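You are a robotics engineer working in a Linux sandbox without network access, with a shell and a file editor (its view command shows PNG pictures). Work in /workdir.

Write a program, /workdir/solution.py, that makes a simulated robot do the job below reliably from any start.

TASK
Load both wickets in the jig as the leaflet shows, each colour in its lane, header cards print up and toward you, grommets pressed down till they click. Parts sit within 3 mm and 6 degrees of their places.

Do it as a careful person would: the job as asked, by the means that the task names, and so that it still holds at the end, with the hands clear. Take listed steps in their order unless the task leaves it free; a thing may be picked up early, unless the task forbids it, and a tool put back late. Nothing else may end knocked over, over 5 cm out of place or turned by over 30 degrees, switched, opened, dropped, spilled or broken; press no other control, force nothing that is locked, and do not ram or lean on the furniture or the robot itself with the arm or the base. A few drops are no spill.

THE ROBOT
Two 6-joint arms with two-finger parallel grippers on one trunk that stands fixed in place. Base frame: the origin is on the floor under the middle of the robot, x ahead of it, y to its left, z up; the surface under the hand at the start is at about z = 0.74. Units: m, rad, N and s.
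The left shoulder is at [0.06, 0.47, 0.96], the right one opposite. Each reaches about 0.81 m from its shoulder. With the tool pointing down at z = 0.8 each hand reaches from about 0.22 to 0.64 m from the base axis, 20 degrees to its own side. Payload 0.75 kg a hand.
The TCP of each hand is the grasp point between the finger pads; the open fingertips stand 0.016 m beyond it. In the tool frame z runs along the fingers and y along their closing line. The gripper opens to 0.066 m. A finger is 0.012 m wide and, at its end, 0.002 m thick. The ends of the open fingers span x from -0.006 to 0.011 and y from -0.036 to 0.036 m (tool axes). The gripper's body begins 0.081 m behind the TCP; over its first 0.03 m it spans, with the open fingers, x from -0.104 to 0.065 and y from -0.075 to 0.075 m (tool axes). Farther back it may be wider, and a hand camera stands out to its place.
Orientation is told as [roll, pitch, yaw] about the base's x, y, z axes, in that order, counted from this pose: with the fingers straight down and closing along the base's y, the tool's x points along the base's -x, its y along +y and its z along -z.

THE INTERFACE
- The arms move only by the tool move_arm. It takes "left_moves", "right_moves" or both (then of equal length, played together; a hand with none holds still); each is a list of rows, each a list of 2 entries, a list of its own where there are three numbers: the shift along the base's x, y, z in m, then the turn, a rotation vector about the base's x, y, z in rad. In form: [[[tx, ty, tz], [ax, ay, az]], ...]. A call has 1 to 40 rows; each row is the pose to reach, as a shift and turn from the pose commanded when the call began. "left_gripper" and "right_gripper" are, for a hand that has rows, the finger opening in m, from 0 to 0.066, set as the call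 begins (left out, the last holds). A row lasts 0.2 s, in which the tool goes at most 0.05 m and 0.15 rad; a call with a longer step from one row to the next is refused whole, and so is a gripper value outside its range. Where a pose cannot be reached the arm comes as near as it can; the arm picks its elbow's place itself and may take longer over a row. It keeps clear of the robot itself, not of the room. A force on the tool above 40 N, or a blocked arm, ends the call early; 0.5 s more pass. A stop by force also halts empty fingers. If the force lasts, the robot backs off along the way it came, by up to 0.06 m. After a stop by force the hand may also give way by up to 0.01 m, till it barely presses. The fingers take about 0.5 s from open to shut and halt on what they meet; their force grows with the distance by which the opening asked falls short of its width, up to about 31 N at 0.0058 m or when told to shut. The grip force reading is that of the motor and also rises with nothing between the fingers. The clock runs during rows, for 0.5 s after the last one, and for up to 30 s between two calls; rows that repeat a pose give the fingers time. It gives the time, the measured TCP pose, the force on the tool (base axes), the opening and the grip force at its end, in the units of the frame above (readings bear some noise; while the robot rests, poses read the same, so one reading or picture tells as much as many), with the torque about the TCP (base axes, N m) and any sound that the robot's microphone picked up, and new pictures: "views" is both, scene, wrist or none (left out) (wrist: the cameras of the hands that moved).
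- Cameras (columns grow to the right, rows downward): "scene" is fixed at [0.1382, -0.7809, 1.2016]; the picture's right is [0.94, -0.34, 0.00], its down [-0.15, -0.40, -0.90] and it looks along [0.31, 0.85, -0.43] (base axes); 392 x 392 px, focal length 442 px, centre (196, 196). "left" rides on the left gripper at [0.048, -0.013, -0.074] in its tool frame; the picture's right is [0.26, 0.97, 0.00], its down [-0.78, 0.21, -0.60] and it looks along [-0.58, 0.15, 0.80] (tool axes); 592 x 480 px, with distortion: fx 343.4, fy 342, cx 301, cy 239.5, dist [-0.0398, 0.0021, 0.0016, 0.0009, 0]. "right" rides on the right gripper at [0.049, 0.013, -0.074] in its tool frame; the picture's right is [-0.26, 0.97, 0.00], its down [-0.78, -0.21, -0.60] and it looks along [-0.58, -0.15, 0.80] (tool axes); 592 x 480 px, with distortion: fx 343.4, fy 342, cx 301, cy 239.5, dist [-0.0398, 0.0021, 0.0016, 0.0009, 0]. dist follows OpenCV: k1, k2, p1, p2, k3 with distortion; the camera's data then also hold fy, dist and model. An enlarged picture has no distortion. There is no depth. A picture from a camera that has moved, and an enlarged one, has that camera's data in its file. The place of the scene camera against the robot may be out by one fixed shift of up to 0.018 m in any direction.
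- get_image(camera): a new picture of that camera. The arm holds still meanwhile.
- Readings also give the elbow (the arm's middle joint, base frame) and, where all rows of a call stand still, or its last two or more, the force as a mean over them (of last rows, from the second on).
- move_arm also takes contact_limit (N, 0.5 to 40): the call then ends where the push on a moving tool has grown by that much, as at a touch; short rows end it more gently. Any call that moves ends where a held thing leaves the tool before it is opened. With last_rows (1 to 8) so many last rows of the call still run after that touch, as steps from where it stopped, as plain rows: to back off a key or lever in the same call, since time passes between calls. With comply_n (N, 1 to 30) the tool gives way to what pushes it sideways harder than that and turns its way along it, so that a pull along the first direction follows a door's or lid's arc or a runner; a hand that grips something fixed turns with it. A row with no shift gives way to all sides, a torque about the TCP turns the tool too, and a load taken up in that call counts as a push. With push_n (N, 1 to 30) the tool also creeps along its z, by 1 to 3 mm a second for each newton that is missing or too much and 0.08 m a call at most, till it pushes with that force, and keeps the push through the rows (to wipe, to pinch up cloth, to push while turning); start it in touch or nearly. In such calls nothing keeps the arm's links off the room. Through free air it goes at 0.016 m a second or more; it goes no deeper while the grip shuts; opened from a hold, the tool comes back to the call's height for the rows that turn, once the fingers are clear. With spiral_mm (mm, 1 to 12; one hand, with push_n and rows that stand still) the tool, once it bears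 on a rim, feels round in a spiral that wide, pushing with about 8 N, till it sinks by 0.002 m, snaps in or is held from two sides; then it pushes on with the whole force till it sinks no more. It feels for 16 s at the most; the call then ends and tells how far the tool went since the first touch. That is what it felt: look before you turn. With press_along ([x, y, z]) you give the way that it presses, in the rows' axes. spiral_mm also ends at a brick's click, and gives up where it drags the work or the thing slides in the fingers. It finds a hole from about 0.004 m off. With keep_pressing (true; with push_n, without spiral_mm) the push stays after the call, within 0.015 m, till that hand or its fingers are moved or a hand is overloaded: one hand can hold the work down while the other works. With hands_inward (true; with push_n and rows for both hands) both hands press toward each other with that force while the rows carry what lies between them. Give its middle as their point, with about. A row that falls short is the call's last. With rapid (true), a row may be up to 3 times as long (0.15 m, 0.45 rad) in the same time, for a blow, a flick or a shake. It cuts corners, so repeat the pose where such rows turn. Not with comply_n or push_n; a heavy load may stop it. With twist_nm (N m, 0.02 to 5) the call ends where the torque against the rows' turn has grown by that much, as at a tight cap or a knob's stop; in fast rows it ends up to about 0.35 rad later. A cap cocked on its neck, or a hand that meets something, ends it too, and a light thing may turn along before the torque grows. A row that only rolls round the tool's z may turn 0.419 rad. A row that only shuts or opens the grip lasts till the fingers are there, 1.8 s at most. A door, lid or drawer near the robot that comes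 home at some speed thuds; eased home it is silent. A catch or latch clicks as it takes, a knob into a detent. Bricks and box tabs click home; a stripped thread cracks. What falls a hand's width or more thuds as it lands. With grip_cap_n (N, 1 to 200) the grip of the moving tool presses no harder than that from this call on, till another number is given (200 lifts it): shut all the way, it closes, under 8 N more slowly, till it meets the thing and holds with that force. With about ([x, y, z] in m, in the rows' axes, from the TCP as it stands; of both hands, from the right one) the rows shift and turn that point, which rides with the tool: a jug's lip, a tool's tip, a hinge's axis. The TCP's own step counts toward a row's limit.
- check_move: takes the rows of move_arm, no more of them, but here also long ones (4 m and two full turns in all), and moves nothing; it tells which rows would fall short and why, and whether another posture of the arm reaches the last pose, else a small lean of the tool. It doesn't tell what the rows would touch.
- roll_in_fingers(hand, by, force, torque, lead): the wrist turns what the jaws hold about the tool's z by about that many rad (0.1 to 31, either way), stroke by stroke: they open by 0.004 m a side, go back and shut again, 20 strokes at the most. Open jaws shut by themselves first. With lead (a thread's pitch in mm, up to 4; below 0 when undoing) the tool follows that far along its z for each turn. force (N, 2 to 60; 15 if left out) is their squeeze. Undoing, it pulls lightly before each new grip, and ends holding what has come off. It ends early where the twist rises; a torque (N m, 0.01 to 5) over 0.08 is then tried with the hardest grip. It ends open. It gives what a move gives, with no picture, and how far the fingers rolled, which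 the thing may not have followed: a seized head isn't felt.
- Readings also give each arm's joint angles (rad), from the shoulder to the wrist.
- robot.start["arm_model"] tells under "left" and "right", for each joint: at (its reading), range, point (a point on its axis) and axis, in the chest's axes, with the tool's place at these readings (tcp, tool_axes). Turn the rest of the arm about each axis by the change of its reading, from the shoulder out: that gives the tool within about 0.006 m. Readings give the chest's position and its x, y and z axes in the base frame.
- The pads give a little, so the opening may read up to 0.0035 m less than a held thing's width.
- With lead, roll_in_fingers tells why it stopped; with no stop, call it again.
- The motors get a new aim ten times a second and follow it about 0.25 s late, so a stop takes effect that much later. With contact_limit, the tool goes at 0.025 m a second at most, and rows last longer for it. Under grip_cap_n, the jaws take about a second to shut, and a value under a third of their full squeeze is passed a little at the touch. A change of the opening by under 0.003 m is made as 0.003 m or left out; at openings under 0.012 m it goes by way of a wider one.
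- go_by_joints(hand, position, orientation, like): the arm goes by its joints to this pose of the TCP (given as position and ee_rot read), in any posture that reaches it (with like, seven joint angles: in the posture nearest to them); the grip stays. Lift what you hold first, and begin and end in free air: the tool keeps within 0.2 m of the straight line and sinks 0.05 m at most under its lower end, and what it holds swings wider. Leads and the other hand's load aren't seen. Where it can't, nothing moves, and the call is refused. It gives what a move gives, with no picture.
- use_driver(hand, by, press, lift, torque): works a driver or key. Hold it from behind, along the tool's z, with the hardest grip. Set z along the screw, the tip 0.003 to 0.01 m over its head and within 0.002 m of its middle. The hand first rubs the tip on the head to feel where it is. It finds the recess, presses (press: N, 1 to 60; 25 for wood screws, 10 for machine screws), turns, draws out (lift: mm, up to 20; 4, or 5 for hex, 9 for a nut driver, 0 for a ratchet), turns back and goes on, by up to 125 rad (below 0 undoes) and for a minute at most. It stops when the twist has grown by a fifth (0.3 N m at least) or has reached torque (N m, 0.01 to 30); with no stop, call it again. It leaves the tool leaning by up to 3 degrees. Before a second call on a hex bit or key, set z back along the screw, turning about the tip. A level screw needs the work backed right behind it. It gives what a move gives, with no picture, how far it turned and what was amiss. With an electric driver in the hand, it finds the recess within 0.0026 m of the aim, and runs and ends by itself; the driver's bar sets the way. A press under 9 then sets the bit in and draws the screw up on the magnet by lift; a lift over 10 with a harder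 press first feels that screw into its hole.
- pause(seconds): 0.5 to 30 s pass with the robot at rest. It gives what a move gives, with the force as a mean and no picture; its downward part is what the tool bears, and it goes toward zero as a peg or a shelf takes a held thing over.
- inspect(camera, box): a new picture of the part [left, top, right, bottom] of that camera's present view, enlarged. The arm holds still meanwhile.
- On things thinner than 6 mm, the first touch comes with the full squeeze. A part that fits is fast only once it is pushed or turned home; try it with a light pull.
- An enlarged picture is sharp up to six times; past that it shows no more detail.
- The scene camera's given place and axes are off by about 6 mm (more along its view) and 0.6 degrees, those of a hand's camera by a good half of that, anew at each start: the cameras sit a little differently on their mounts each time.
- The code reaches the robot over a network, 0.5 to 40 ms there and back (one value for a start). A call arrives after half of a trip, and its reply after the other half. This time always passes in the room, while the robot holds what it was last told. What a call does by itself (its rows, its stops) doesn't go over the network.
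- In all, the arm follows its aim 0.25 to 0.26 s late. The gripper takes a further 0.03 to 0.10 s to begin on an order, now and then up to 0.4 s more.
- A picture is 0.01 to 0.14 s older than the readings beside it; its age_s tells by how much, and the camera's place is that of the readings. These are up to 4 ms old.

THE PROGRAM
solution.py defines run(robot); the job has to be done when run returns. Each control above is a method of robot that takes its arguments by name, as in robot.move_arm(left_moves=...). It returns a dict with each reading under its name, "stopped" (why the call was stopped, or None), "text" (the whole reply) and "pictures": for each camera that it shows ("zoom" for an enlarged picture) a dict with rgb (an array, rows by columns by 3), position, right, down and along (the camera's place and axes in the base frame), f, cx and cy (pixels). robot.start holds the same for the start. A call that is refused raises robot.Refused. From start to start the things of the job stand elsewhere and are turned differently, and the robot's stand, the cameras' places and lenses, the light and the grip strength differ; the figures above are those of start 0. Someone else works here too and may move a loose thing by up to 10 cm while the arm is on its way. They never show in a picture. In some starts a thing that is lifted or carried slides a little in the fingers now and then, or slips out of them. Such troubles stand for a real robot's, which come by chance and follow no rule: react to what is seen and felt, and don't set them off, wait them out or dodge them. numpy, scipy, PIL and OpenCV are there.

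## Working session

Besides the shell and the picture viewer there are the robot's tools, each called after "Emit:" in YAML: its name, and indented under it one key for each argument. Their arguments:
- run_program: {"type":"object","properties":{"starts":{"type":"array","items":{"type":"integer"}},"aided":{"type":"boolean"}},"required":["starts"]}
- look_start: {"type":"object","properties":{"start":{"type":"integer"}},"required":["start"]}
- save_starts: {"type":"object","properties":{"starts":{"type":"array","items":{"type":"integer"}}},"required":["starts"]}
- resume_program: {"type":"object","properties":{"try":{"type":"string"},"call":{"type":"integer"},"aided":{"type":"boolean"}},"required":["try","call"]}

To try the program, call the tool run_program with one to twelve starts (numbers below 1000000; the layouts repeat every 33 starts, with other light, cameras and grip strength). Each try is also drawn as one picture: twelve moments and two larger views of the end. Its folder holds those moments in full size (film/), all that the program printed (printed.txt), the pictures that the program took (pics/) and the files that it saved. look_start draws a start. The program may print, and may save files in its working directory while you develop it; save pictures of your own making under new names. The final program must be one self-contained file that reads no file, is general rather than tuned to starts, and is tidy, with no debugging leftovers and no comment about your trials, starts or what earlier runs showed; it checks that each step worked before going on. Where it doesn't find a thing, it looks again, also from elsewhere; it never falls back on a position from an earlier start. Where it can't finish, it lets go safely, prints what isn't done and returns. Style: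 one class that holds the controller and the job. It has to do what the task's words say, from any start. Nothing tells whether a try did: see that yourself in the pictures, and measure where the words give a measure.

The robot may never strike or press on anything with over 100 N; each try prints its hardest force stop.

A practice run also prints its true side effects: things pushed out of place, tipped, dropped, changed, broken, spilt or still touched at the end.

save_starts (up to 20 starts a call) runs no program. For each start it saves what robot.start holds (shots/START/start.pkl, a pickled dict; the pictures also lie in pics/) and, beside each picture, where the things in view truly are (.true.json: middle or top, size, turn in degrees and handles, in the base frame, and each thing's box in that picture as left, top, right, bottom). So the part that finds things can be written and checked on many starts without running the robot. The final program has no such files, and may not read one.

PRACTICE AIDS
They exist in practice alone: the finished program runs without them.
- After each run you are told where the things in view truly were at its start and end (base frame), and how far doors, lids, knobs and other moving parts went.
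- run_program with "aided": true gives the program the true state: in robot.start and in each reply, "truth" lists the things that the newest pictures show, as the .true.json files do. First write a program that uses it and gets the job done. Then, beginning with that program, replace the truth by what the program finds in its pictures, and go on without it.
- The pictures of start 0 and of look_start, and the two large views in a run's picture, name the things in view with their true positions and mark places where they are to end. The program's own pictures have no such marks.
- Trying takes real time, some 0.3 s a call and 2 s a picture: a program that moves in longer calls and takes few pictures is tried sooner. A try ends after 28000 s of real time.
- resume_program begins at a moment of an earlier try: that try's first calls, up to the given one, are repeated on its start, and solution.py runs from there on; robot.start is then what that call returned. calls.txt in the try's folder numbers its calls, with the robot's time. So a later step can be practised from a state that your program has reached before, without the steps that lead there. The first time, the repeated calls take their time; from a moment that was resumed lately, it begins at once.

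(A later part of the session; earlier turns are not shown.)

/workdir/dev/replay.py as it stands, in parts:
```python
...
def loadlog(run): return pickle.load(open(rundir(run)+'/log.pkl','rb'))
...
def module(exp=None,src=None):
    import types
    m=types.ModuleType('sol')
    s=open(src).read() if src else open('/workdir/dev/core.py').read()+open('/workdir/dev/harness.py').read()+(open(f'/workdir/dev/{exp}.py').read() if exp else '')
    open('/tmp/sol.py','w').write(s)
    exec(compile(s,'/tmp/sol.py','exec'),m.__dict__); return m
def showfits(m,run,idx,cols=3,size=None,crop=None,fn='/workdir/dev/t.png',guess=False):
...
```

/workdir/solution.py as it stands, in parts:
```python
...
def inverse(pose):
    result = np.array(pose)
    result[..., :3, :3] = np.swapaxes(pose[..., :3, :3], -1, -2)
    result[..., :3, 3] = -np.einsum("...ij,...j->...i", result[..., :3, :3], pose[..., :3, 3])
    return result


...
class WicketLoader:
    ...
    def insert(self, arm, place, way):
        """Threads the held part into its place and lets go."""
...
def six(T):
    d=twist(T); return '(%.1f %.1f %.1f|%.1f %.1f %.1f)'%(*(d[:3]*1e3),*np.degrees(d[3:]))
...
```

```bash
cd /workdir; sed -n 850,1260p dev/core.py
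```

```text
        if sighted < 6:
            raise Trouble(f"the {arm.side} arm couldn't be calibrated")
        for view in views:
            view.camera = self.tool(arm, view.q) @ arm.mount
        return views

    def overview(self, arm, turn=0.0):
        """Views of this arm's half of the table."""
        spots = ((0.33, 0.04), (0.56, 0.04), (0.57, 0.24), (0.33, 0.26), (0.33, 0.47), (0.54, 0.44))
        views = [self.look_at(arm, apply(arm.base, (x, y * arm.outward + 0.03, TABLE_Z)), 0.38, turn, -0.35) for x, y in spots]
        return [view for view in views if view]

    # ---------------------------------------------------------------- survey

    def exposure(self, view, kind, pose, solids):
        """How well a view shows a thing: the nearer and the more complete, the better."""
        points = self.visible_edges(view, kind, pose, solids[:0], 12)[0]
        local = apply(inverse(view.camera) @ pose, points)
        shown = sample(view.free, project(view, local)[None])[0] * (local[:, 2] > 0.02)
        return np.mean(shown * ~hidden(view.camera[:3, 3], apply(pose, points), solids)) ** 3 / length(local).mean()

    def recognise(self, kind, guess, views, doubt, without=()):
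        """Fits a level thing, either way round, to the views that show it best. None unless it fits well."""
        solids = self.solids(without)
        views = sorted(views, key=lambda view: -self.exposure(view, kind, guess, solids))[:3]
        middle = frame(BOXES[kind].mean(0))
        ways = [guess, guess @ middle @ spin(2, np.pi) @ inverse(middle)][:1 + (kind in FLAT)]
        turn = {"grommet": 1e-4, "holder": 25 * doubt, "header": 25 * doubt}.get(kind, 8 * doubt)
        fits = [self.locate(kind, way, views, (doubt, doubt, 0.0015, 0.005, 0.005, turn), without=without) for way in ways]
        fit = max(fits, key=lambda fit: fit.merit)
        return fit if fit.support > 0.5 and fit.count > 20 and fit.colour > 0.4 else None

    def taken(self, kind, pose):
        """Whether a thing at this pose would lie over, under or in a known thing other than a support."""
        middle = apply(pose, BOXES[kind].mean(0))
        for thing in self.things:
            spot, (low, high) = apply(inverse(thing.pose), middle), BOXES[thing.kind]
            if (spot > low).all() and (spot < high).all():
                return True
            if thing.kind == kind and not thing.placed and (spot > low)[:2].all() and (spot < high)[:2].all():
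                return True
        return False

    def add(self, kind, pose):
        """Notes a thing."""
        self.things.append(Record(kind=kind, pose=pose, placed=False))
        return self.things[-1]

    def forget(self, thing):
        """Strikes a thing that isn't where it was; a wicket that has gone from its holder took the holder along."""
        self.last_seen = apply(thing.pose, BOXES[thing.kind].mean(0)) * (1, 1, 0)
        self.things = [other for other in self.things if other is not thing]

    def missing(self):
        """The kinds of which too few things are known."""
        return [kind for kind, count in COUNTS.items() if len(self.of_kind(kind)) < count]

    def survey(self, views, area=TABLE):
        """Adds the missing things that show in the views."""
        for kind in self.missing():
            leaflet = kind == "leaflet"
            guesses = [guess for height in ((REST_TOP, 0) if kind in CARDS else (0,))
                       for guess in self.candidates(kind, views, BEHIND_JIG if leaflet else area, height, COUNTS[kind] + 2)
                       if not self.taken(kind, guess) and (not leaflet or abs(heading(guess)) < 0.6)]
            fits = [self.recognise(kind, guess, views, 0.012 if leaflet else 0.004) for guess in guesses]
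            for fit in sorted(filter(None, fits), key=lambda fit: -fit.merit):
                if kind in self.missing() and not self.taken(kind, fit.pose):
                    self.add(kind, fit.pose)

    def search(self):
        """Looks for the missing things: around where one was last seen, then all over, from changing sides."""
        if self.missing() and self.last_seen is not None:
            arm = min(self.arms, key=lambda arm: length(apply(arm.base, arm.shoulder) - self.last_seen))
            views = [self.look_at(arm, self.last_seen + (x, y, 0), 0.3, yaw, -0.3)
                     for x, y, yaw in ((0.05, 0, 0), (-0.03, 0.06, 0.5), (-0.03, -0.06, -0.5))]
            self.survey([view for view in views if view], self.last_seen[:2] + [[-0.25], [0.25]])
        for turn in (0, 0.7, -0.7):
            if self.missing():
                self.survey([view for arm in self.arms for view in self.overview(arm, turn * arm.outward)])

    # ---------------------------------------------------------------- planning

    @staticmethod
    def ways(kind):
        """The turns under which a part stays the same."""
        return spin(2, np.radians(np.arange(0, 360, {"grommet": 15, "wicket": 180}.get(kind, 360))))

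    def holds(self, kind):
        """The ways to hold a part: tool poses in its frame, widths, costs and whether the camera faces the holes."""
        leans, around = np.radians(np.arange(-50, 51, 5)), np.radians(np.arange(0, 360, 15))
        if kind == "grommet":
            rows = grid([0], [0], [0.005], around, leans, [0.014], [0])
        elif kind == "wicket":
            rows = np.vstack([grid([0], [0], [0.05, 0.068], [0, np.pi], leans, [0.036], [0]),
                              grid([0], [LEG_Y, -LEG_Y], [0.05, 0.068], around, leans, [0.004], [1.5])])
        else:
            middle = BOXES[kind][:, 0].mean()
            along = [-0.003] if kind == "header" else np.arange(-0.06, 0.061, 0.015)
            rows = grid(middle + np.array(along), [0], [0.004 if kind in WADS else -0.002], [0, np.pi], leans, [0.056], [0])
            rows[:, 2] += 0.005 * abs(np.sin(rows[:, 4]))
            rows[:, 6] = ((rows[:, 0] - middle) / 0.035) ** 2
        yaws, leans, widths, costs = rows[:, 3:].T
        poses = frame(rows[:, :3]) @ spin(2, yaws) @ spin(1, -leans) @ DOWN @ frame(-TIP)
        own = np.array([planes(block) for block in blocks(kind)])
        usable = self.room_for_hand(poses, widths, own, floor=-1) > 0.001
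        return Record(poses=poses[usable], widths=widths[usable], costs=(costs + 2 * leans ** 2 + 12 * leans ** 4)[usable],
                      facing=((yaws == 0) | (kind not in FLAT))[usable])

    @staticmethod
    def gape(width):
        """The opening with which the fingers pass a part of this width."""
        return min(width + 0.012, OPEN)

    def room_for_hand(self, poses, widths, solids, floor=0.0):
        """The clearance of the hand at each pose, its fingers opened to pass these widths."""
        gaps = np.zeros(len(poses))
        for width in np.unique(widths):
            gaps[widths == width] = self.clearance(poses[widths == width], self.hand_spheres(self.gape(width)), solids, floor)
        return gaps

    def strain(self, arm, kind, poses, holds, solids=None):
        """The cost of each hold (columns) on a part at each pose (rows); infinite where it can't be had."""
        tools = poses[:, None] @ holds.poses
        q, room = self.joints_for(arm, tools)
        costs = np.where(room > 0, 0.02 / (abs(room) + 0.02) + 0.05 * q[..., 5] ** 2 + 0.4 / q[..., 2] ** 4, np.inf)
        if solids is not None:
            rows, columns = np.nonzero(room > 0)
            tools, widths = raised(tools[rows, columns], 0.003 * (kind in CARDS)), holds.widths[columns]
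            gaps = np.minimum(*(self.room_for_hand(raised(tools, rise), widths, solids) for rise in (0, 0.02)))
            reachable = self.joints_for(arm, raised(tools, 0.06))[1] > 0
            costs[rows, columns] += np.where((gaps > 0) & reachable, 0.0005 / (gaps + 0.0005), np.inf)
        return costs

    def spots(self, kind, solids):
        """Free places on the table or the jig at which a part can be put down, and the costs of their crampedness."""
        base, middle = self.arms[0].base, BOXES[kind].mean(0) * (1, 1, 0)
        spots = self.random.uniform((0.2, -0.3, -np.pi), (0.55, 0.4, np.pi), (12000, 3))
        poses = frame(apply(base, spots * (1, 1, 0)) * (1, 1, 0), spots * (0, 0, 1)) @ frame(-middle)
        outlines = apply(poses, corners(BOXES[kind]))
        on_jig = ((outlines > BOXES["jig"][0]) & (outlines < BOXES["jig"][1]))[..., :2].all((1, 2))
        poses[on_jig, 2, 3] = JIG_TOP
        spheres = self.part_spheres(kind, np.eye(4))
        gaps = self.clearance(poses, spheres, solids, floor=-1)
        if on_jig.any():
            gaps[on_jig] = self.clearance(poses[on_jig], spheres, solids[1:], floor=-1)
        free = np.flatnonzero((gaps > 0.008) & (apply(inverse(base), outlines)[..., 0].min(1) > TABLE_FRONT))[:1500]
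        return poses[free], 0.01 / gaps[free]

    def plan(self, thing, place, later=None):
        """The cheapest way to take a part to its place, straight or by a spot where it is put down first.

        With later, the solids that will be there when the part is due, it is only put down for now.
        """
        kind, holds, now = thing.kind, self.holds(thing.kind), self.solids(without=[thing])
        then = now if later is None else np.concatenate([now, later])
        ways, routes, picks, sets = self.ways(kind), [], {}, {}
        for arm in self.arms:
            ends = self.strain(arm, kind, place.pose @ ways, holds, then) + np.where(holds.facing, 0, np.inf)
            picks[arm.side] = holds.costs + self.strain(arm, kind, thing.pose[None], holds, now)[0]
            sets[arm.side] = holds.costs + ends.min(0)
            costs = picks[arm.side] + ends + (0 if later is None else np.inf)
            way, hold = np.unravel_index(costs.argmin(), costs.shape)
            routes.append(Record(cost=costs.min(), arm=arm, hold=hold, way=ways[way], spot=None))
        if kind != "wicket" and min(route.cost for route in routes) > DETOUR + 1:
            spots, cramped = self.spots(kind, then)
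            for giver, taker in product(self.arms if len(spots) else [], repeat=2):
                chosen = np.arange(len(spots))
                for obstacles in (None, then):
                    first, second = (self.via(arm, kind, spots[chosen], holds, costs[arm.side], obstacles)
                                     for arm, costs in ((giver, picks), (taker, sets)))
                    costs = first.min(1) + second.min(1) + cramped[chosen] + length(spots[chosen, :3, 3] - thing.pose[:3, 3])
                    best = np.argsort(costs)[:80]
                    chosen = chosen[best]
                routes.append(Record(cost=costs[best[0]] + DETOUR, arm=giver, hold=first[best[0]].argmin(), spot=spots[chosen[0]]))
        route = min(routes, key=lambda route: route.cost)
        route.thing, route.width, route.hold = thing, holds.widths[route.hold], holds.poses[route.hold]
        return route

    def choose(self, place):
        """The route of the loose part that suits a place: parts go to places in the same order from right to left."""
        things = sorted((thing for thing in self.of_kind(place.kind) if not thing.placed), key=lambda thing: thing.pose[1, 3])
        rank = sum(other.kind == place.kind and not other.thing and other.pose[1, 3] < place.pose[1, 3] for other in self.places)
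        routes = [self.plan(thing, place) for thing in things]
        handicaps = [length(thing.pose[:3, 3] - place.pose[:3, 3]) if place.kind in WADS else 10 * abs(n - rank)
                     for n, thing in enumerate(things)]
        if min((route.cost for route in routes), default=np.inf) == np.inf:
            raise Trouble(f"no {place.kind} can be reached")
        return routes[np.argmin([route.cost + handicap for route, handicap in zip(routes, handicaps)])]

    def far_grommets(self):
        """Routes that bring near the grommets which the loaded jig would put out of easy reach."""
        stacks = [Record(kind=place.kind, pose=place.pose) for place in self.places if place.kind != "grommet"]
        later = np.array([planes(apply(thing.pose, block)) for thing in stacks for block in blocks(thing.kind)])
        holds = self.holds("grommet")
        for thing, place in zip(*(sorted(group, key=lambda item: item.pose[1, 3])
                                  for group in (self.of_kind("grommet"), self.places[-4:]))):
            now = self.solids(without=[thing])
            costs = [min((holds.costs + self.strain(arm, "grommet", thing.pose[None], holds, solids)).min() for arm in self.arms)
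                     for solids in (now, np.concatenate([now, later]))]
            if costs[1] > costs[0] + 1:
                yield self.plan(thing, place, later)

    def via(self, arm, kind, spots, holds, costs, solids):
        """The costs of the holds with the strain at each spot added; only the cheapest holds are tried."""
        tried = np.argsort(costs)[:40]
        total = np.full((len(spots), len(costs)), np.inf)
        some = Record(poses=holds.poses[tried], widths=holds.widths[tried])
        total[:, tried] = costs[tried] + self.strain(arm, kind, spots, some, solids)
        return total

    # ---------------------------------------------------------------- handling

    def go_over(self, arm, pose, opening=None):
        """Travels to a tool pose in free air."""
        self.take_turn(arm)
        self.travel(arm, self.joints_for(arm, pose)[0], opening)

    def measure(self, thing, view, doubt):
        """Measures a resting thing anew. False if it doesn't show where it was."""
        turn = 1e-4 if thing.kind == "grommet" else doubt / length(BOXES[thing.kind][0, :2])
        tilt = 0.02 if thing.kind == "wicket" else 0.005
        fit = self.locate(thing.kind, thing.pose, [view], (doubt, doubt, 0.0015, tilt, tilt, turn), without=[thing])
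        if fit.support < 0.6 or fit.count < 15 or fit.colour < 0.4:
            return False
        thing.pose = fit.pose
        return True

    def pick(self, route):
        """Takes a part up and measures how it sits in the fingers."""
        arm, thing, hold = route.arm, route.thing, route.hold
        clear = BOXES[thing.kind][1, 2] - apply(hold, TIP)[2] + 0.02
        self.go_over(arm, raised(thing.pose @ hold, clear + 0.01), OPEN)
        for doubt in (0.003, 0.001):
            self.settle(arm, raised(thing.pose @ hold, clear))
            if not self.measure(thing, self.look(arm), doubt):
                self.forget(thing)
                raise Trouble(f"the {thing.kind} isn't where it was")
        pose = thing.pose @ hold
        if thing.kind in CARDS and abs(thing.pose[2, 3] - REST_TOP) > 0.005:
            pose = raised(pose, 0.0015)  # on a bare top the fingertips can't pass under the card
        self.set_fingers(arm, self.gape(route.width))
        self.approach(arm, raised(pose, 0.005), TIP, 0.0008)
        self.sink(arm, pose, TIP)
        self.set_fingers(arm, 0, SQUEEZE.get(thing.kind, 200))
        if not route.width - 0.0045 < arm.opening < route.width + 0.002:
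            raise Trouble(f"the fingers missed the {thing.kind}")
        arm.grip = inverse(self.tool(arm)) @ thing.pose
        arm.grip[1, 3] = inverse(hold)[1, 3]
        arm.held = thing
        self.rise(arm, 0.035, 0.005)
        self.check_grip(arm, self.look(arm))

    def check_grip(self, arm, view):
        """Measures how the held part sits in the fingers."""
        thing, tool = arm.held, self.tool(arm, view.q)
        fit = self.locate(thing.kind, thing.pose, [view], (0.002, 0.0007, 0.002, 0.015, 0.04, 0.015), tool @ frame(TIP), [thing])
        if fit.support < 0.5:
            raise Trouble(f"the {thing.kind} doesn't show in the fingers")
        thing.pose, arm.grip = fit.pose, inverse(tool) @ fit.pose

    def lower(self, arm, pose):
        """Sets the held part down at a pose, or as near over it as the fingertips allow."""
        tips = apply(inverse(arm.grip), finger_blocks(arm.opening)[:2].reshape(-1, 3))
        pose = raised(pose, max(-tips[:, 2].min(), 0)) @ inverse(arm.grip)
        self.glide(arm, raised(pose, 0.002), 0.004)
        self.trim(arm, pose, apply(arm.grip, BOXES[arm.held.kind].mean(0)), 0.0008)
        self.sink(arm, pose, arm.grip[:3, 3])

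    def press(self, arm, pose):
        """Pushes the tool down toward a pose, harder step by step, till a click is heard."""
        point, clicked = arm.grip[:3, 3], False
        for force in range(0, 34, 3):
            q = self.joints_for(arm, raised(pose, max(-self.miss(arm, pose, point)[2] - 0.005, 0)))[0]
            push = -force * self.jacobian(arm, q, point)[2] / STIFFNESS
            self.follow(arm, self.commands(arm, [q], push)[1:] * 2, 0.004)
            clicked = "click" in self.reply["text"]
            if clicked:
                break
        self.follow(arm, [arm.q + self.lead(arm.q, 0)], 0.01)
        return clicked

    def let_go(self, arm):
        """Opens the fingers and draws them up clear of the part."""
        arm.held = None
        self.set_fingers(arm, self.gape(arm.opening + 0.002))
        self.rise(arm, 0.05)
        self.set_fingers(arm, OPEN)

    def put_down(self, arm, spot):
        self.go_over(arm, raised(spot, 0.03) @ inverse(arm.grip))
        self.check_grip(arm, self.look(arm))
        self.settle(arm, raised(spot, 0.012) @ inverse(arm.grip))
        self.lower(arm, spot)
        thing = arm.held
        self.let_go(arm)
        thing.pose = spot

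    def measure_wicket(self, lane, view):
        """Measures how a wicket stands in its slot, from all views since it was last touched."""
        lane.views.append(view)
        guess = lane.wicket.pose
        fit = self.locate("wicket", guess, lane.views, (0.0007, 0.0005, 0.0007, 0.006, 0.04, 0.02), guess, [lane.wicket])
        if fit.support > 0.5 and fit.count > 10:
            lane.wicket.pose = fit.pose

    def mouth(self, place, way):
        """The pose at which a part begins to go onto the legs or into the slot."""
        if place.kind == "wicket":
            return raised(place.pose, JIG_TOP - SLOT_FLOOR) @ way
        wicket = place.lane.wicket.pose
        turn = wrap(2 * heading(wicket)) / 2
        leg = (place.pose[1, 3] - place.lane.y) * np.sign(wicket[1, 1])
        return frame(apply(wicket, (0, leg, BOXES["wicket"][1, 2])), (0, 0, turn)) @ way

    def aim(self, arm, place, way):
        """Holds the part where the camera sees it beside its target, measures both, and gives the mouth."""
        kind, mouth = place.kind, self.mouth(place, way)
        ahead = -(mouth @ inverse(arm.grip))[:3, 0] * (1, 1, 0)
        ahead /= length(ahead)
        if kind in FLAT:
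            height = max(mouth[2, 3] - 0.014 - BOXES[kind][1, 2], place.pose[2, 3] + 0.012)
            beside = frame((0, 0, height - mouth[2, 3]) - 0.032 * ahead) @ mouth
        else:
            beside = frame(0.014 * ahead + (0, 0, 0.008)) @ mouth
        self.go_over(arm, raised(beside, mouth[2, 3] + 0.02 - beside[2, 3]) @ inverse(arm.grip))
        self.settle(arm, beside @ inverse(arm.grip))
        view = self.look(arm)
        self.check_grip(arm, view)
        if kind == "wicket":
            fit = self.locate("jig", np.eye(4), [view], (0.001, 0.001, 0.0007, 0.002, 0.002, 0.003), mouth, self.of_kind("jig"))
            return fit.pose @ mouth if fit.support > 0.6 else mouth
        self.measure_wicket(place.lane, view)
        mouth = self.mouth(place, way)
        self.rise(arm, mouth[2, 3] + 0.012 - arm.held.pose[2, 3])
        return mouth

    def insert(self, arm, place, way):
        """Threads the held part into its place and lets go."""
        thing = arm.held
        for _ in range(3):
            mouth = self.aim(arm, place, way)
            self.approach(arm, raised(mouth, 0.002) @ inverse(arm.grip), arm.grip[:3, 3], 0.0005)
            self.sink(arm, raised(mouth, -0.010) @ inverse(arm.grip), arm.grip[:3, 3])
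            place.lane.views = []
            self.check_grip(arm, self.look(arm))
            if thing.pose[2, 3] < mouth[2, 3] - 0.006:
                break
            self.rise(arm, 0.025)
        else:
            raise Trouble(f"the {thing.kind} doesn't go in")
        if thing.kind == "grommet":
            self.press(arm, place.pose @ way @ inverse(arm.grip))
        else:
            self.lower(arm, place.pose @ way)
        self.let_go(arm)
        thing.pose, thing.placed, place.thing = place.pose @ way, True, thing
        if thing.kind == "wicket":
            place.lane.wicket = thing
        view = self.look(arm)
        self.measure_wicket(place.lane, view)
        if thing.kind != "wicket":
            self.measure(thing, view, 0.001)

    # ---------------------------------------------------------------- the job

    def read_lanes(self, views):
        """Lays out the places of all parts in the leaflet's order; the labels tell each lane's colour."""
        def blueness(y):
            spots = LABEL[0] + (0, y, 0) + grid(np.linspace(0.1, 0.9, 5), np.linspace(0.1, 0.9, 9), [0]) * (LABEL[1] - LABEL[0])
            return sum(sample(self.likeness(view, "blue") - self.likeness(view, "pink"),
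                              project(view, apply(inverse(view.camera), spots))[None]).sum() for view in views)

        blue = max((LANE_Y, -LANE_Y), key=blueness)
        self.lanes = [Record(y=y, colour=colour, wicket=None, views=[]) for y, colour in zip((blue, -blue), WADS)]
        self.places, height = [], SLOT_FLOOR
        for layer in ("wicket", "backing", "wad", "wad", "header", "grommet"):
            for lane, leg in product(self.lanes, (LEG_Y, -LEG_Y) if layer == "grommet" else (0,)):
                kind = lane.colour if layer == "wad" else layer
                self.places.append(Record(kind=kind, lane=lane, pose=frame((0, lane.y + leg, height)), thing=None))
            height = JIG_TOP if layer == "wicket" else height + BOXES[kind][1, 2]

    def get_ready(self):
        """Calibrates both arms and finds all things."""
        views = []
        for arm in self.arms:
            self.anchor(arm)
        for arm in self.arms:
            views += self.prepare_arm(arm) + self.overview(arm)
        self.read_lanes(views)
        self.survey(views)
        self.search()
        for holder in self.of_kind("holder"):
            self.add("wicket", raised(holder.pose, SLOT_FLOOR))
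        for card in self.of_kind("backing"):
            self.add("rest", card.pose @ frame((-0.03, 0, -REST_TOP)))

    def fill(self, place):
        """Gets a part into a place."""
        for _ in range(6):
            try:
                self.search()
                route = self.choose(place)
                self.pick(route)
                if route.spot is None:
                    return self.insert(route.arm, place, route.way)
                self.put_down(route.arm, route.spot)
            except Trouble as trouble:
                print(trouble)
                if any(arm.held for arm in self.arms):
                    raise
```

```bash
cd /workdir; cat dev/harness.py dev/e2.py dev/build.py dev/replay.py; ls runs | tail -5; ls runs/021_start16
```

```text
# ======================= DEV HARNESS =======================
import pickle, time, traceback, sys
np.set_printoptions(precision=4, suppress=True, linewidth=200)
class Tap:
    """logs all calls; pictures are stored in the run's pics folder anyway"""
    def __init__(s, robot):
        s._r = robot; s.start = robot.start; s.Refused = robot.Refused; s.log = [('start', {}, s.strip(robot.start))]
    def strip(s, r):
        d = dict(r); d['pictures'] = {k: {a: b for a, b in p.items() if a != 'rgb'} for k, p in r.get('pictures', {}).items()}
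        return d
    def __getattr__(s, name):
        f = getattr(s._r, name)
        def g(**k):
            try: r = f(**k)
            except s.Refused as e:
                s.log.append((name, k, {'refused': str(e)})); print('REFUSED', name, e); raise
            s.log.append((name, k, s.strip(r)))
            if r.get('stopped'): print('  [%d] STOPPED' % (len(s.log) - 1), r['stopped'])
            odd = [x[:120] for x in r.get('text', '').split('\n') if x and not x.startswith(('left', 'right', 'chest', 'time', 'truth', 'stopped'))]
            if odd: print('  [%d] TEXT' % (len(s.log) - 1), odd)
            return r
        return g
def draw(view, kind, pose, solids=np.zeros((0, 6, 4)), im=None, col=(0, 255, 0)):
    if im is None: im = np.ascontiguousarray(np.clip(view.image * (0.6 + 0.4 * view.free[..., None]), 0, 255).astype('u1'))
    P, D = WicketLoader.visible_edges(view, kind, pose, solids, 5)
    for u in project(view, apply(inverse(view.camera) @ pose, P)):
        if abs(u).max() < 2000: cv2.circle(im, (int(u[0] + .5), int(u[1] + .5)), 0, col, -1)
    return im
def desc(r):
    h=r.hold; x=-h[:3,0]; tip=apply(h,TIP)
    yaw=np.degrees(np.arctan2(-h[0,1],h[1,1])); lean=np.degrees(np.arcsin(x[2]))
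    return '%s %s c%.1f y%.0f l%.0f at(%.0f,%.0f,%.0f)%s'%(r.thing.kind[:4],r.arm.side[0],r.cost,yaw,lean,*(tip*1e3),'' if r.spot is None else ' VIA(%.0f,%.0f,%.0f,%.0f)'%(*(r.spot[:3,3]*1e3),np.degrees(heading(r.spot))))
def six(T):
    d=twist(T); return '(%.1f %.1f %.1f|%.1f %.1f %.1f)'%(*(d[:3]*1e3),*np.degrees(d[3:]))
class Dev(WicketLoader):
    verbose = True
    fits = None
    def n(s): return len(s.robot.log) - 1
    def look(s, arm):
        v = super().look(arm); v.n = s.n(); return v
    def locate(s, kind, guess, views, spread, *a, **k):
        t = time.time(); f = super().locate(kind, guess, views, spread, *a, **k)
        if s.fits is None: s.fits = []
        s.fits.append(dict(kind=kind, guess=guess, pose=f.pose, support=f.support, views=[(v.n, v.arm.side, v.camera.copy(), v.focal, v.centre) for v in views]))
        if s.verbose:
            print('  [%d] #%d %s %s s%.2f n%d c%.1f %s' % (s.n(), len(s.fits) - 1, sys._getframe(1).f_code.co_name[:9], kind[:4], f.support, f.count, f.colour, six(inverse(guess) @ f.pose)))
        return f
    def pick(s, r):
        print('[%d] PICK' % s.n(), desc(r)); return super().pick(r)
    def approach(s, arm, pose, point, tol):
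        n = s.n(); super().approach(arm, pose, point, tol)
        if s.verbose: print('  [%d] approach x%d (%.1f %.1f %.1f)' % (s.n(), s.n() - n, *(-s.miss(arm, pose, point)[:3] * 1e3)))
    def glide(s, arm, pose, *a, **k):
        super().glide(arm, pose, *a, **k)
        who = sys._getframe(1).f_code.co_name
        if who == 'rise': who = sys._getframe(2).f_code.co_name
        if s.verbose and a and a[0] < 0.0045 and who not in ('approach', 'lower'): print('  [%d] %s (%.1f %.1f %.1f)' % (s.n(), who, *(-s.miss(arm, pose, arm.grip[:3, 3] if arm.held else TIP)[:3] * 1e3)))
    def follow(s, arm, *a, **k):
        super().follow(arm, *a, **k)
        if s.verbose and sys._getframe(1).f_code.co_name == 'press': print('  [%d] press' % s.n(), (arm.held.pose[:3, 3] * 1e3).round(1), s.reply[arm.side + '_wrist_force'], ((arm.command - arm.q) * 1e3).round())
    def set_fingers(s, arm, o, *a):
        super().set_fingers(arm, o, *a)
        if s.verbose and o == 0: print('  [%d] shut %.1f mm %.0f N' % (s.n(), arm.opening * 1e3, s.reply[arm.side + '_grip_force']))
def run(robot):
    tap = Tap(robot); job = Dev(tap); t = time.time()
    try: experiment(job)
    except Exception: print(traceback.format_exc())
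    print('calls', len(tap.log), 'real %.0f s' % (time.time() - t), 'robot %.0f s' % job.reply['time_s'])
    if type(robot).__name__ != 'Fake':
        pickle.dump(dict(log=tap.log, fits=job.fits, extra=getattr(job, 'extra', None)), open('log.pkl', 'wb'))
    return job
def experiment(job):
    job.verbose=False
    job.get_ready()
    for route in job.far_grommets():
        job.pick(route); job.put_down(route.arm,route.spot)
    for i,place in enumerate(job.places):
        job.verbose=i in (10,)
        job.fill(place)
    for arm in job.arms: job.park(arm)
import sys
s=open('/workdir/dev/core.py').read()
if len(sys.argv)>1: s+=open('/workdir/dev/harness.py').read()+open(f'/workdir/dev/{sys.argv[1]}.py').read()
compile(s,'solution.py','exec'); open('/workdir/solution.py','w').write(s); print('built',len(s.splitlines()),'lines')
import pickle, glob, sys, cv2, numpy as np
sys.path.insert(0,'/workdir/dev')
from util import mont
def rundir(run): return glob.glob(f'/workdir/runs/{run}')[0]
import functools, os
@functools.cache
def loadlog(run): return pickle.load(open(rundir(run)+'/log.pkl','rb'))
@functools.cache
def names(run):
    files=sorted({int(os.path.basename(f).split('_')[0]) for f in glob.glob(rundir(run)+'/pics/*.png')})
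    ns=[i for i,l in enumerate(loadlog(run)['log']) if l[2].get('pictures')]
    assert len(ns)==len(files),(len(ns),len(files))
    return dict(zip(ns,files))
def picture(run,n,cam):
    return cv2.imread(f'{rundir(run)}/pics/{names(run)[n]:03d}_{cam}.png')[:,:,::-1].copy()
def reply(run,log,n):
    r=dict(log[n][2]); r['pictures']={k:dict(p,rgb=picture(run,n,k)) for k,p in r.get('pictures',{}).items()}; return r
class End(BaseException): pass
class Fake:
    offline=True
    class Refused(Exception): pass
    def __init__(s,run,stop=None):
        s.run=run; s.log=loadlog(run)['log']; s.i=0; s.start=reply(run,s.log,0); s.stop=stop or len(s.log)-1
    def __getattr__(s,name):
        def g(**k):
            s.i+=1
            if s.i>s.stop or s.log[s.i][0]!=name: raise End(f'end at {s.i} {name}')
            if 'refused' in s.log[s.i][2]: raise s.Refused(s.log[s.i][2]['refused'])
            return reply(s.run,s.log,s.i)
        return g
def module(exp=None,src=None):
    import types
    m=types.ModuleType('sol')
    s=open(src).read() if src else open('/workdir/dev/core.py').read()+open('/workdir/dev/harness.py').read()+(open(f'/workdir/dev/{exp}.py').read() if exp else '')
    open('/tmp/sol.py','w').write(s)
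    exec(compile(s,'/tmp/sol.py','exec'),m.__dict__); return m
def showfits(m,run,idx,cols=3,size=None,crop=None,fn='/workdir/dev/t.png',guess=False):
    D=loadlog(run); st=reply(run,D['log'],0); arms={s:m.WicketLoader.describe_arm(s,st) for s in m.SIDES}; ims=[];lab=[]
    for i in idx:
        f=D['fits'][i]
        for n,side,cam,focal,centre in f['views'][-2:]:
            im=cv2.remap(picture(run,n,side),*arms[side].rectify,cv2.INTER_CUBIC); v=m.Record(camera=cam,focal=focal,centre=centre)
            z=1
            if crop:
                c=m.project(v,m.apply(m.inverse(cam)@f['pose'],crop[1] if len(crop)>1 else m.BOXES[f['kind']].mean(0))); z=400/crop[0]
                M=np.array([[z,0,200-z*c[0]],[0,z,200-z*c[1]]]); im=cv2.warpAffine(im,M,(400,400),flags=cv2.INTER_CUBIC); v.focal=focal*z; v.centre=centre*z+M[:,2]
            if guess: m.draw(v,f['kind'],f['guess'],im=im,col=(255,255,0))
            ims.append(m.draw(v,f['kind'],f['pose'],im=im)); lab.append('#%d [%d] %s %.2f'%(i,n,f['kind'],f['support']))
    mont(ims,cols,fn=fn,size=size,labels=lab)
017_start4
018_start4
019_start4
020_start16
021_start16
calls.txt
film
film.png
log.pkl
pics
printed.txt
solution.py
```

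```bash
cd /workdir; tail -25 runs/021_start16/printed.txt | cut -c1-200; cat > dev/t10.py <<'E'
import sys; sys.path.insert(0,'/workdir/dev')
from replay import *
run='021_start16'; m=module(src='/workdir/runs/021_start16/solution.py')
D=loadlog(run); n=len(D['fits'])
for i in range(n-9,n):
    f=D['fits'][i]; print(i,f['kind'],[v[0] for v in f['views']],'%.2f'%f['support'],m.six(f['pose']),m.six(m.inverse(f['guess'])@f['pose']))
showfits(m,run,[n-3,n-2,n-1],cols=3)
E
python dev/t10.py
```

```text
[280] PICK blue l c1.0 y-0 l10 at(-77,0,5)
[320] PICK pink r c0.8 y-0 l10 at(-77,0,5)
[369] PICK blue l c1.5 y-0 l10 at(-77,0,5)
[411] PICK pink r c0.9 y-0 l10 at(-77,0,5)
[454] PICK head l c1.8 y-0 l25 at(-8,0,0)
[494] PICK head r c1.5 y-0 l20 at(-8,0,-0)
the header doesn't show in the fingers
Traceback (most recent call last):
  File "solution.py", line 1327, in run
    try: experiment(job)
         ~~~~~~~~~~^^^^^
  File "solution.py", line 1340, in experiment
    job.fill(place)
    ~~~~~~~~^^^^^^^
  File "solution.py", line 1254, in fill
    return self.insert(route.arm, place, route.way)
           ~~~~~~~~~~~^^^^^^^^^^^^^^^^^^^^^^^^^^^^^
  File "solution.py", line 1194, in insert
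    self.check_grip(arm, self.look(arm))
    ~~~~~~~~~~~~~~~^^^^^^^^^^^^^^^^^^^^^
  File "solution.py", line 1107, in check_grip
    raise Trouble(f"the {thing.kind} doesn't show in the fingers")
<run_path>.Trouble: the header doesn't show in the fingers

calls 526 real 376 s robot 876 s
148 header [487] 0.82 (-0.7 52.6 76.0|-0.3 0.3 -0.2) (-0.1 0.0 0.1|-0.2 0.0 0.0)
149 wicket [494] 0.72 (0.1 53.6 4.9|-0.8 -0.6 -0.6) (0.1 1.4 0.1|-1.0 -0.6 -0.2)
150 header [494] 0.85 (0.1 55.0 57.3|-0.0 0.1 2.9) (0.1 3.0 -0.7|-0.0 0.1 2.9)
151 header [499] 0.82 (12.6 -345.8 12.5|-0.1 0.0 2.0) (0.4 0.0 -0.4|-0.1 -0.0 0.1)
152 header [500] 0.83 (12.5 -345.9 12.5|-0.1 -0.0 2.0) (-0.1 -0.1 -0.1|-0.0 -0.0 -0.0)
153 header [508] 0.90 (12.6 -347.1 45.3|-0.4 0.4 1.7) (0.6 -0.3 0.0|-0.1 0.5 -0.1)
154 header [511] 0.89 (-31.2 -51.0 68.9|-0.0 0.2 -0.6) (-0.1 0.0 0.1|-0.1 0.2 -0.1)
155 wicket [454, 511] 0.97 (0.1 -52.3 4.3|-0.1 0.3 -0.1) (-0.0 0.1 -0.1|-0.1 -0.2 0.3)
156 header [525] 0.39 (8.3 -48.9 75.9|0.9 0.0 -0.1) (0.3 -0.1 -1.6|-0.1 1.7 0.2)
```

View /workdir/dev/t.png

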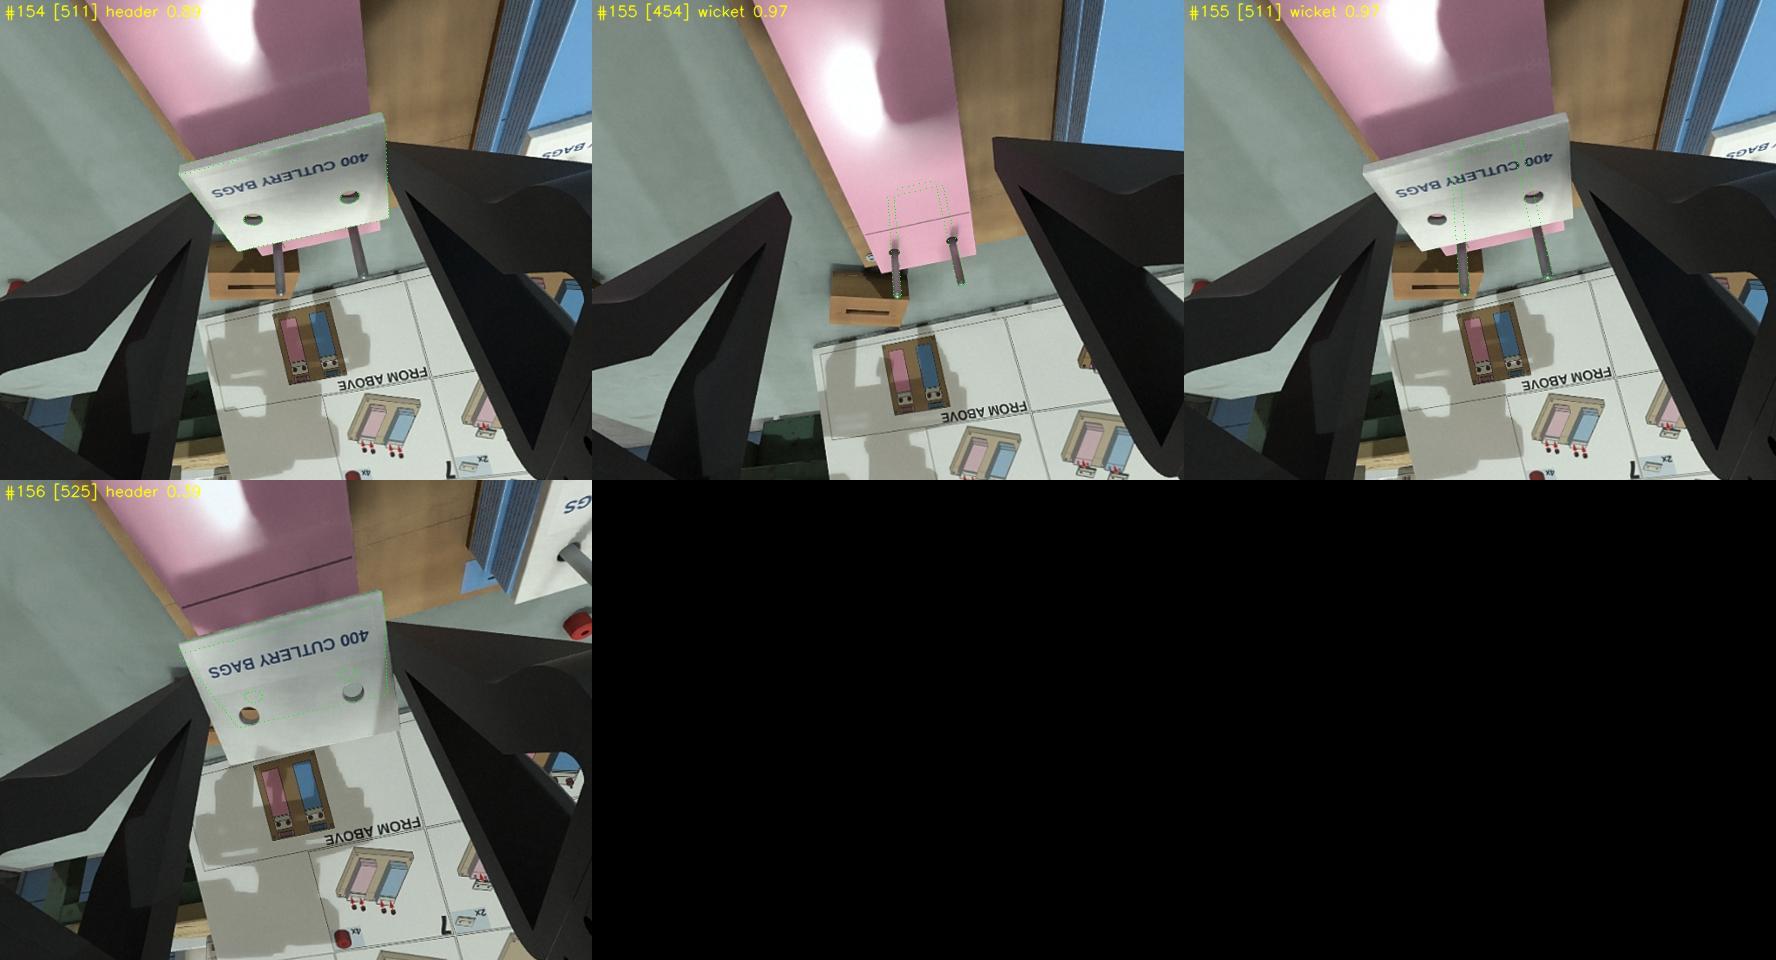

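```bash
cd /workdir; cp runs/021_start16/solution.py runs/021_start16/sol.py; cat dev/t8.py dev/t9.py
```

```text
import sys,io,contextlib; sys.path.insert(0,'/workdir/dev')
from replay import *
run=sys.argv[1]; m=module(src=rundir(run)+'/sol.py'); rec=[]
of=m.WicketLoader.follow
def follow(s,arm,wp,*a,**k):
    q0=arm.q.copy(); c0=arm.command.copy()
    of(s,arm,wp,*a,**k); rec.append(dict(n=s.n(),side=arm.side,q0=q0,c0=c0,wp=np.array(wp),q=arm.q.copy(),who=sys._getframe(1).f_code.co_name,F=s.reply[arm.side+'_wrist_force'],T=s.reply[arm.side+'_ft_torque'],t=s.reply['time_s']))
m.WicketLoader.follow=follow
with contextlib.redirect_stdout(io.StringIO()):
    try: job=m.run(Fake(run))
    except End: pass
pickle.dump(rec,open(f'/tmp/rec_{run}.pkl','wb'))
import pickle,sys,numpy as np
rec=pickle.load(open(f'/tmp/rec_{sys.argv[1]}.pkl','rb'))
f=lambda v:' '.join('%5.1f'%(x*1e3) for x in v)
for r in rec:
    if int(sys.argv[2])<=r['n']<=int(sys.argv[3]):
        print(r['n'],r['who'][:4],'cmd',f(r['wp'][-1]-r['c0']),'| got',f(r['q']-r['q0']),'| lead',f(r['wp'][-1]-r['q']))
```

```bash
cd /workdir; sed -i "s/who=sys._getframe(1).f_code.co_name,/who=sys._getframe(1).f_code.co_name,P=(arm.held.pose.copy() if arm.held else s.tool(arm)@m.frame(m.TIP)),/" dev/t8.py; sed -i "s/'| lead',f(r\['wp'\]\[-1\]-r\['q'\]))/'| lead',f(r['wp'][-1]-r['q']),'| P',f(r['P'][:3,3]))/" dev/t9.py; time python dev/t8.py 021_start16; python dev/t9.py 021_start16 509 526; python dev/t9.py 021_start16 474 494
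```

```text
509 foll cmd 578.8 307.9 -764.3 -124.8 588.7 589.2 | got 577.8 281.6 -774.8 -117.4 596.8 582.9 | lead  -0.3  -7.5   1.6  -6.5  -7.3   4.8 | P -32.0 -50.7 108.9
510 foll cmd  -1.3  48.9  42.6 -19.9 -86.1  32.9 | got  -0.1  53.9  36.9 -18.7 -85.8  34.1 | lead  -1.5 -12.5   7.3  -7.7  -7.7   3.6 | P -31.1 -50.9  69.1
511 foll cmd   0.0   0.0   0.0   0.0   0.0   0.0 | got  -0.1   0.4   0.1  -0.2   0.1   0.1 | lead  -1.4 -12.9   7.2  -7.5  -7.8   3.5 | P -31.1 -51.0  68.8
512 foll cmd  -0.2 -68.3 -32.4  14.3  64.9 -25.9 | got  -1.8 -39.5 -17.0   9.9  59.7 -19.4 | lead   0.2 -41.8  -8.2  -3.1  -2.6  -3.0 | P -31.8 -53.5  95.0
513 foll cmd -44.9 120.9 -178.0  22.3  60.2 -81.1 | got -44.3  94.4 -181.8  21.0  63.5 -84.4 | lead  -0.4 -15.3  -4.4  -1.8  -5.8   0.3 | P   1.7 -53.3  96.0
514 foll cmd   0.0   4.0   9.0  -3.6  -9.2   5.1 | got  -0.1   0.5   0.2   0.1  -3.7  -0.1 | lead  -0.2 -11.9   4.4  -5.5 -11.4   5.5 | P   2.1 -52.8  95.8
515 foll cmd   1.6   0.0   0.0   1.0   2.2   2.0 | got  -0.1   0.2   0.2   0.1  -2.1  -0.1 | lead   1.4 -12.0   4.2  -4.7  -7.0   7.5 | P   2.4 -52.5  95.7
516 foll cmd   1.6   0.0   0.0   0.8   3.5   2.1 | got   0.0   0.4   6.9  -0.0  -3.5   2.4 | lead   3.0 -12.4  -2.7  -3.8  -0.1   7.3 | P   1.5 -53.3  93.3
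517 foll cmd   1.6   0.0   0.0   0.1  -0.3   2.2 | got   2.5   0.0   5.0  -1.7  -4.1   4.1 | lead   2.2 -12.5  -7.7  -2.0   3.7   5.5 | P   0.3 -52.7  91.8
518 foll cmd   0.0   3.9   4.4  -3.5  -8.0   2.6 | got   0.1   1.3   0.1  -0.1  -0.0   0.3 | lead   2.1  -9.8  -3.4  -5.4  -4.2   7.8 | P   0.2 -52.8  91.0
519 foll cmd  -0.2   0.0   0.0   0.8  -2.5   0.7 | got   0.2   2.2  -0.3  -0.2  -0.6   0.3 | lead   1.7 -12.1  -3.1  -4.4  -6.1   8.1 | P   0.1 -52.8  89.7
520 foll cmd  -0.3   0.0   0.0   0.8  -2.7   0.6 | got  -0.3   3.1  -1.3   0.6  -0.5  -0.0 | lead   1.7 -15.2  -1.8  -4.2  -8.3   8.8 | P   0.2 -52.8  88.2
521 foll cmd  -0.1   0.0   0.0   0.4  -2.6   0.7 | got   0.4   1.3  -1.5  -0.4  -2.7   0.2 | lead   1.2 -16.5  -0.3  -3.4  -8.2   9.3 | P   0.5 -52.0  88.1
522 foll cmd   0.1  14.0  13.2  -6.3 -26.2   8.6 | got  -0.2   4.7   2.8  -8.6 -24.7  12.8 | lead   1.5  -7.2  10.2  -1.1  -9.8   5.1 | P   4.0 -49.9  86.0
523 foll cmd   0.1  11.7   8.7  -3.4 -21.2   7.2 | got  -1.3   4.1   1.9  -6.3 -16.2   7.4 | lead   2.9   0.3  17.0   1.7 -14.8   4.9 | P   6.7 -49.3  84.0
524 foll cmd   0.1   9.4  -0.5  -2.9 -15.8   5.9 | got  -0.8   9.5   4.4  -3.8 -18.0   4.8 | lead   3.8   0.2  12.2   2.7 -12.6   5.9 | P   8.0 -48.9  77.7
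525 foll cmd   0.0   0.0   0.0   0.0   0.0   0.0 | got   0.0   0.4  -0.3  -0.0  -0.0   0.0 | lead   3.8  -0.2  12.4   2.7 -12.5   5.9 | P   8.0 -48.8  77.5
474 foll cmd   8.1  50.6  36.7  23.8 -80.1 -37.0 | got   8.7  43.8  47.5  24.1 -86.8 -34.6 | lead   3.7  -4.4  -8.5   1.9   2.1  -1.6 | P -31.2  53.8  71.0
475 foll cmd   0.0   0.0   0.0   0.0   0.0   0.0 | got   0.1   0.2   0.1   0.0  -0.1  -0.0 | lead   3.6  -4.6  -8.6   1.9   2.2  -1.6 | P -31.1  53.9  70.8
476 foll cmd   0.1 -69.8 -25.8 -20.2  58.5  32.3 | got   1.7 -33.8 -23.8 -18.9  62.2  27.8 | lead   2.0 -40.7 -10.6   0.6  -1.4   2.9 | P -31.2  55.5  94.9
477 foll cmd  38.2 110.7 -158.9 -22.1  45.4  70.9 | got  38.3  76.5 -152.9 -19.0  40.7  68.6 | lead   1.9  -6.5 -16.6  -2.5   3.2   5.2 | P   0.4  52.3  98.6
478 foll cmd  -0.0   7.2  10.0   5.4 -13.0  -8.0 | got   0.2   4.4   3.2   0.3 -10.8  -0.8 | lead   1.8  -3.7  -9.8   2.6   1.0  -2.1 | P   0.7  51.5  95.3
479 foll cmd  -0.0   8.3   6.4   3.5 -13.8  -6.3 | got  -0.3   8.0   6.8   3.5 -13.9  -8.4 | lead   2.0  -3.4 -10.2   2.6   1.1  -0.0 | P   0.6  51.4  88.9
480 foll cmd   0.0   0.0   0.0  -0.5   2.6   0.0 | got   0.1   3.9   0.1  -0.3   8.9   2.2 | lead   2.0  -7.3 -10.2   2.3  -5.2  -2.2 | P  -0.7  53.5  85.9
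481 foll cmd  -0.1   0.0   0.0   0.3  -5.5  -2.6 | got   0.1   0.1   0.2   3.1  -4.5  -2.3 | lead   1.8  -7.4 -10.4  -0.5  -6.1  -2.6 | P   0.2  53.1  86.3
482 foll cmd  -0.2   0.0   0.0  -1.9  -2.5  -1.1 | got   0.1  -0.0   0.4   0.2 -13.6  -1.9 | lead   1.5  -7.4 -10.8  -2.6   5.0  -1.8 | P   1.6  50.8  86.9
483 foll cmd  -0.2   0.0   0.0  -2.1   6.7   0.4 | got  -0.0   0.3  -0.2  -3.6   5.3  -0.5 | lead   1.3  -7.7 -10.5  -1.1   6.4  -0.9 | P   0.6  51.4  86.3
484 foll cmd  -0.2   0.0   0.0   0.4   3.0   0.7 | got   0.2   0.2   4.2  -0.2   0.5  -3.0 | lead   0.9  -7.9 -14.8  -0.5   8.9   2.7 | P  -0.2  52.5  84.6
485 foll cmd  -0.0  10.8   6.3   4.2 -16.6  -9.9 | got  -0.0  10.3   0.9   0.3  -7.5  -3.9 | lead   0.9  -7.4  -9.4   3.5  -0.2  -3.3 | P  -0.5  52.4  78.3
486 foll cmd  -0.0   2.1   1.2   0.8  -3.1  -1.4 | got   0.3   4.6  -1.7  -0.2   0.0  -0.3 | lead   0.7  -9.9  -6.5   4.5  -3.3  -4.4 | P  -0.6  52.6  76.0
487 foll cmd   0.0   0.0   0.0   0.0   0.0   0.0 | got   0.0   0.1   0.0  -0.0  -0.1  -0.0 | lead   0.6 -10.0  -6.5   4.5  -3.2  -4.4 | P  -0.6  52.6  75.9
488 foll cmd  -2.7  20.1  -6.2  14.2 -14.1 -16.5 | got  -0.3  17.1  -3.6  12.4 -13.8 -14.6 | lead  -1.8  -7.1  -9.1   6.3  -3.5  -6.4 | P   1.3  52.4  68.2
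489 foll cmd  -1.7   0.0   0.0   0.4   2.8   0.2 | got  -2.0   0.4  -0.1   1.1  -0.4  -2.3 | lead  -1.5  -7.5  -9.0   5.6  -0.3  -3.9 | P   0.7  51.5  68.0
490 foll cmd  -0.0   6.2   6.4   2.3  -8.7  -4.0 | got  -0.4   3.2   7.0   4.1 -11.6  -6.9 | lead  -1.1  -4.5  -9.6   3.8   2.7  -0.9 | P   0.5  51.5  64.5
491 foll cmd   0.0   0.0   0.0   0.0   0.0   0.0 | got  -0.1   0.0  -0.1  -0.0  -0.0  -0.0 | lead  -1.0  -4.6  -9.5   3.8   2.7  -0.9 | P -10.1  51.0  61.2
492 foll cmd   0.2 -94.7 -51.8 -28.9 105.9  51.2 | got   0.1 -59.4 -44.9 -26.1 106.9  45.9 | lead  -1.0 -39.8 -16.5   1.0   1.8   4.4 | P -11.2  52.4 106.6
493 foll cmd   0.0   0.0   0.0   0.0   0.0   0.0 | got  -0.2  -0.5  -0.8  -0.3   0.3  -0.7 | lead  -0.8 -39.4 -15.7   1.2   1.5   5.1 | P -11.2  52.1 107.1
494 foll cmd   0.0   0.0   0.0   0.0   0.0   0.0 | got  -0.0  -0.1  -1.1  -0.1   0.6   0.2 | lead  -0.8 -39.3 -14.6   1.3   0.8   4.9 | P -11.1  52.0 107.5
real	0m37.006s
user	0m46.066s
sys	0m1.145s
```

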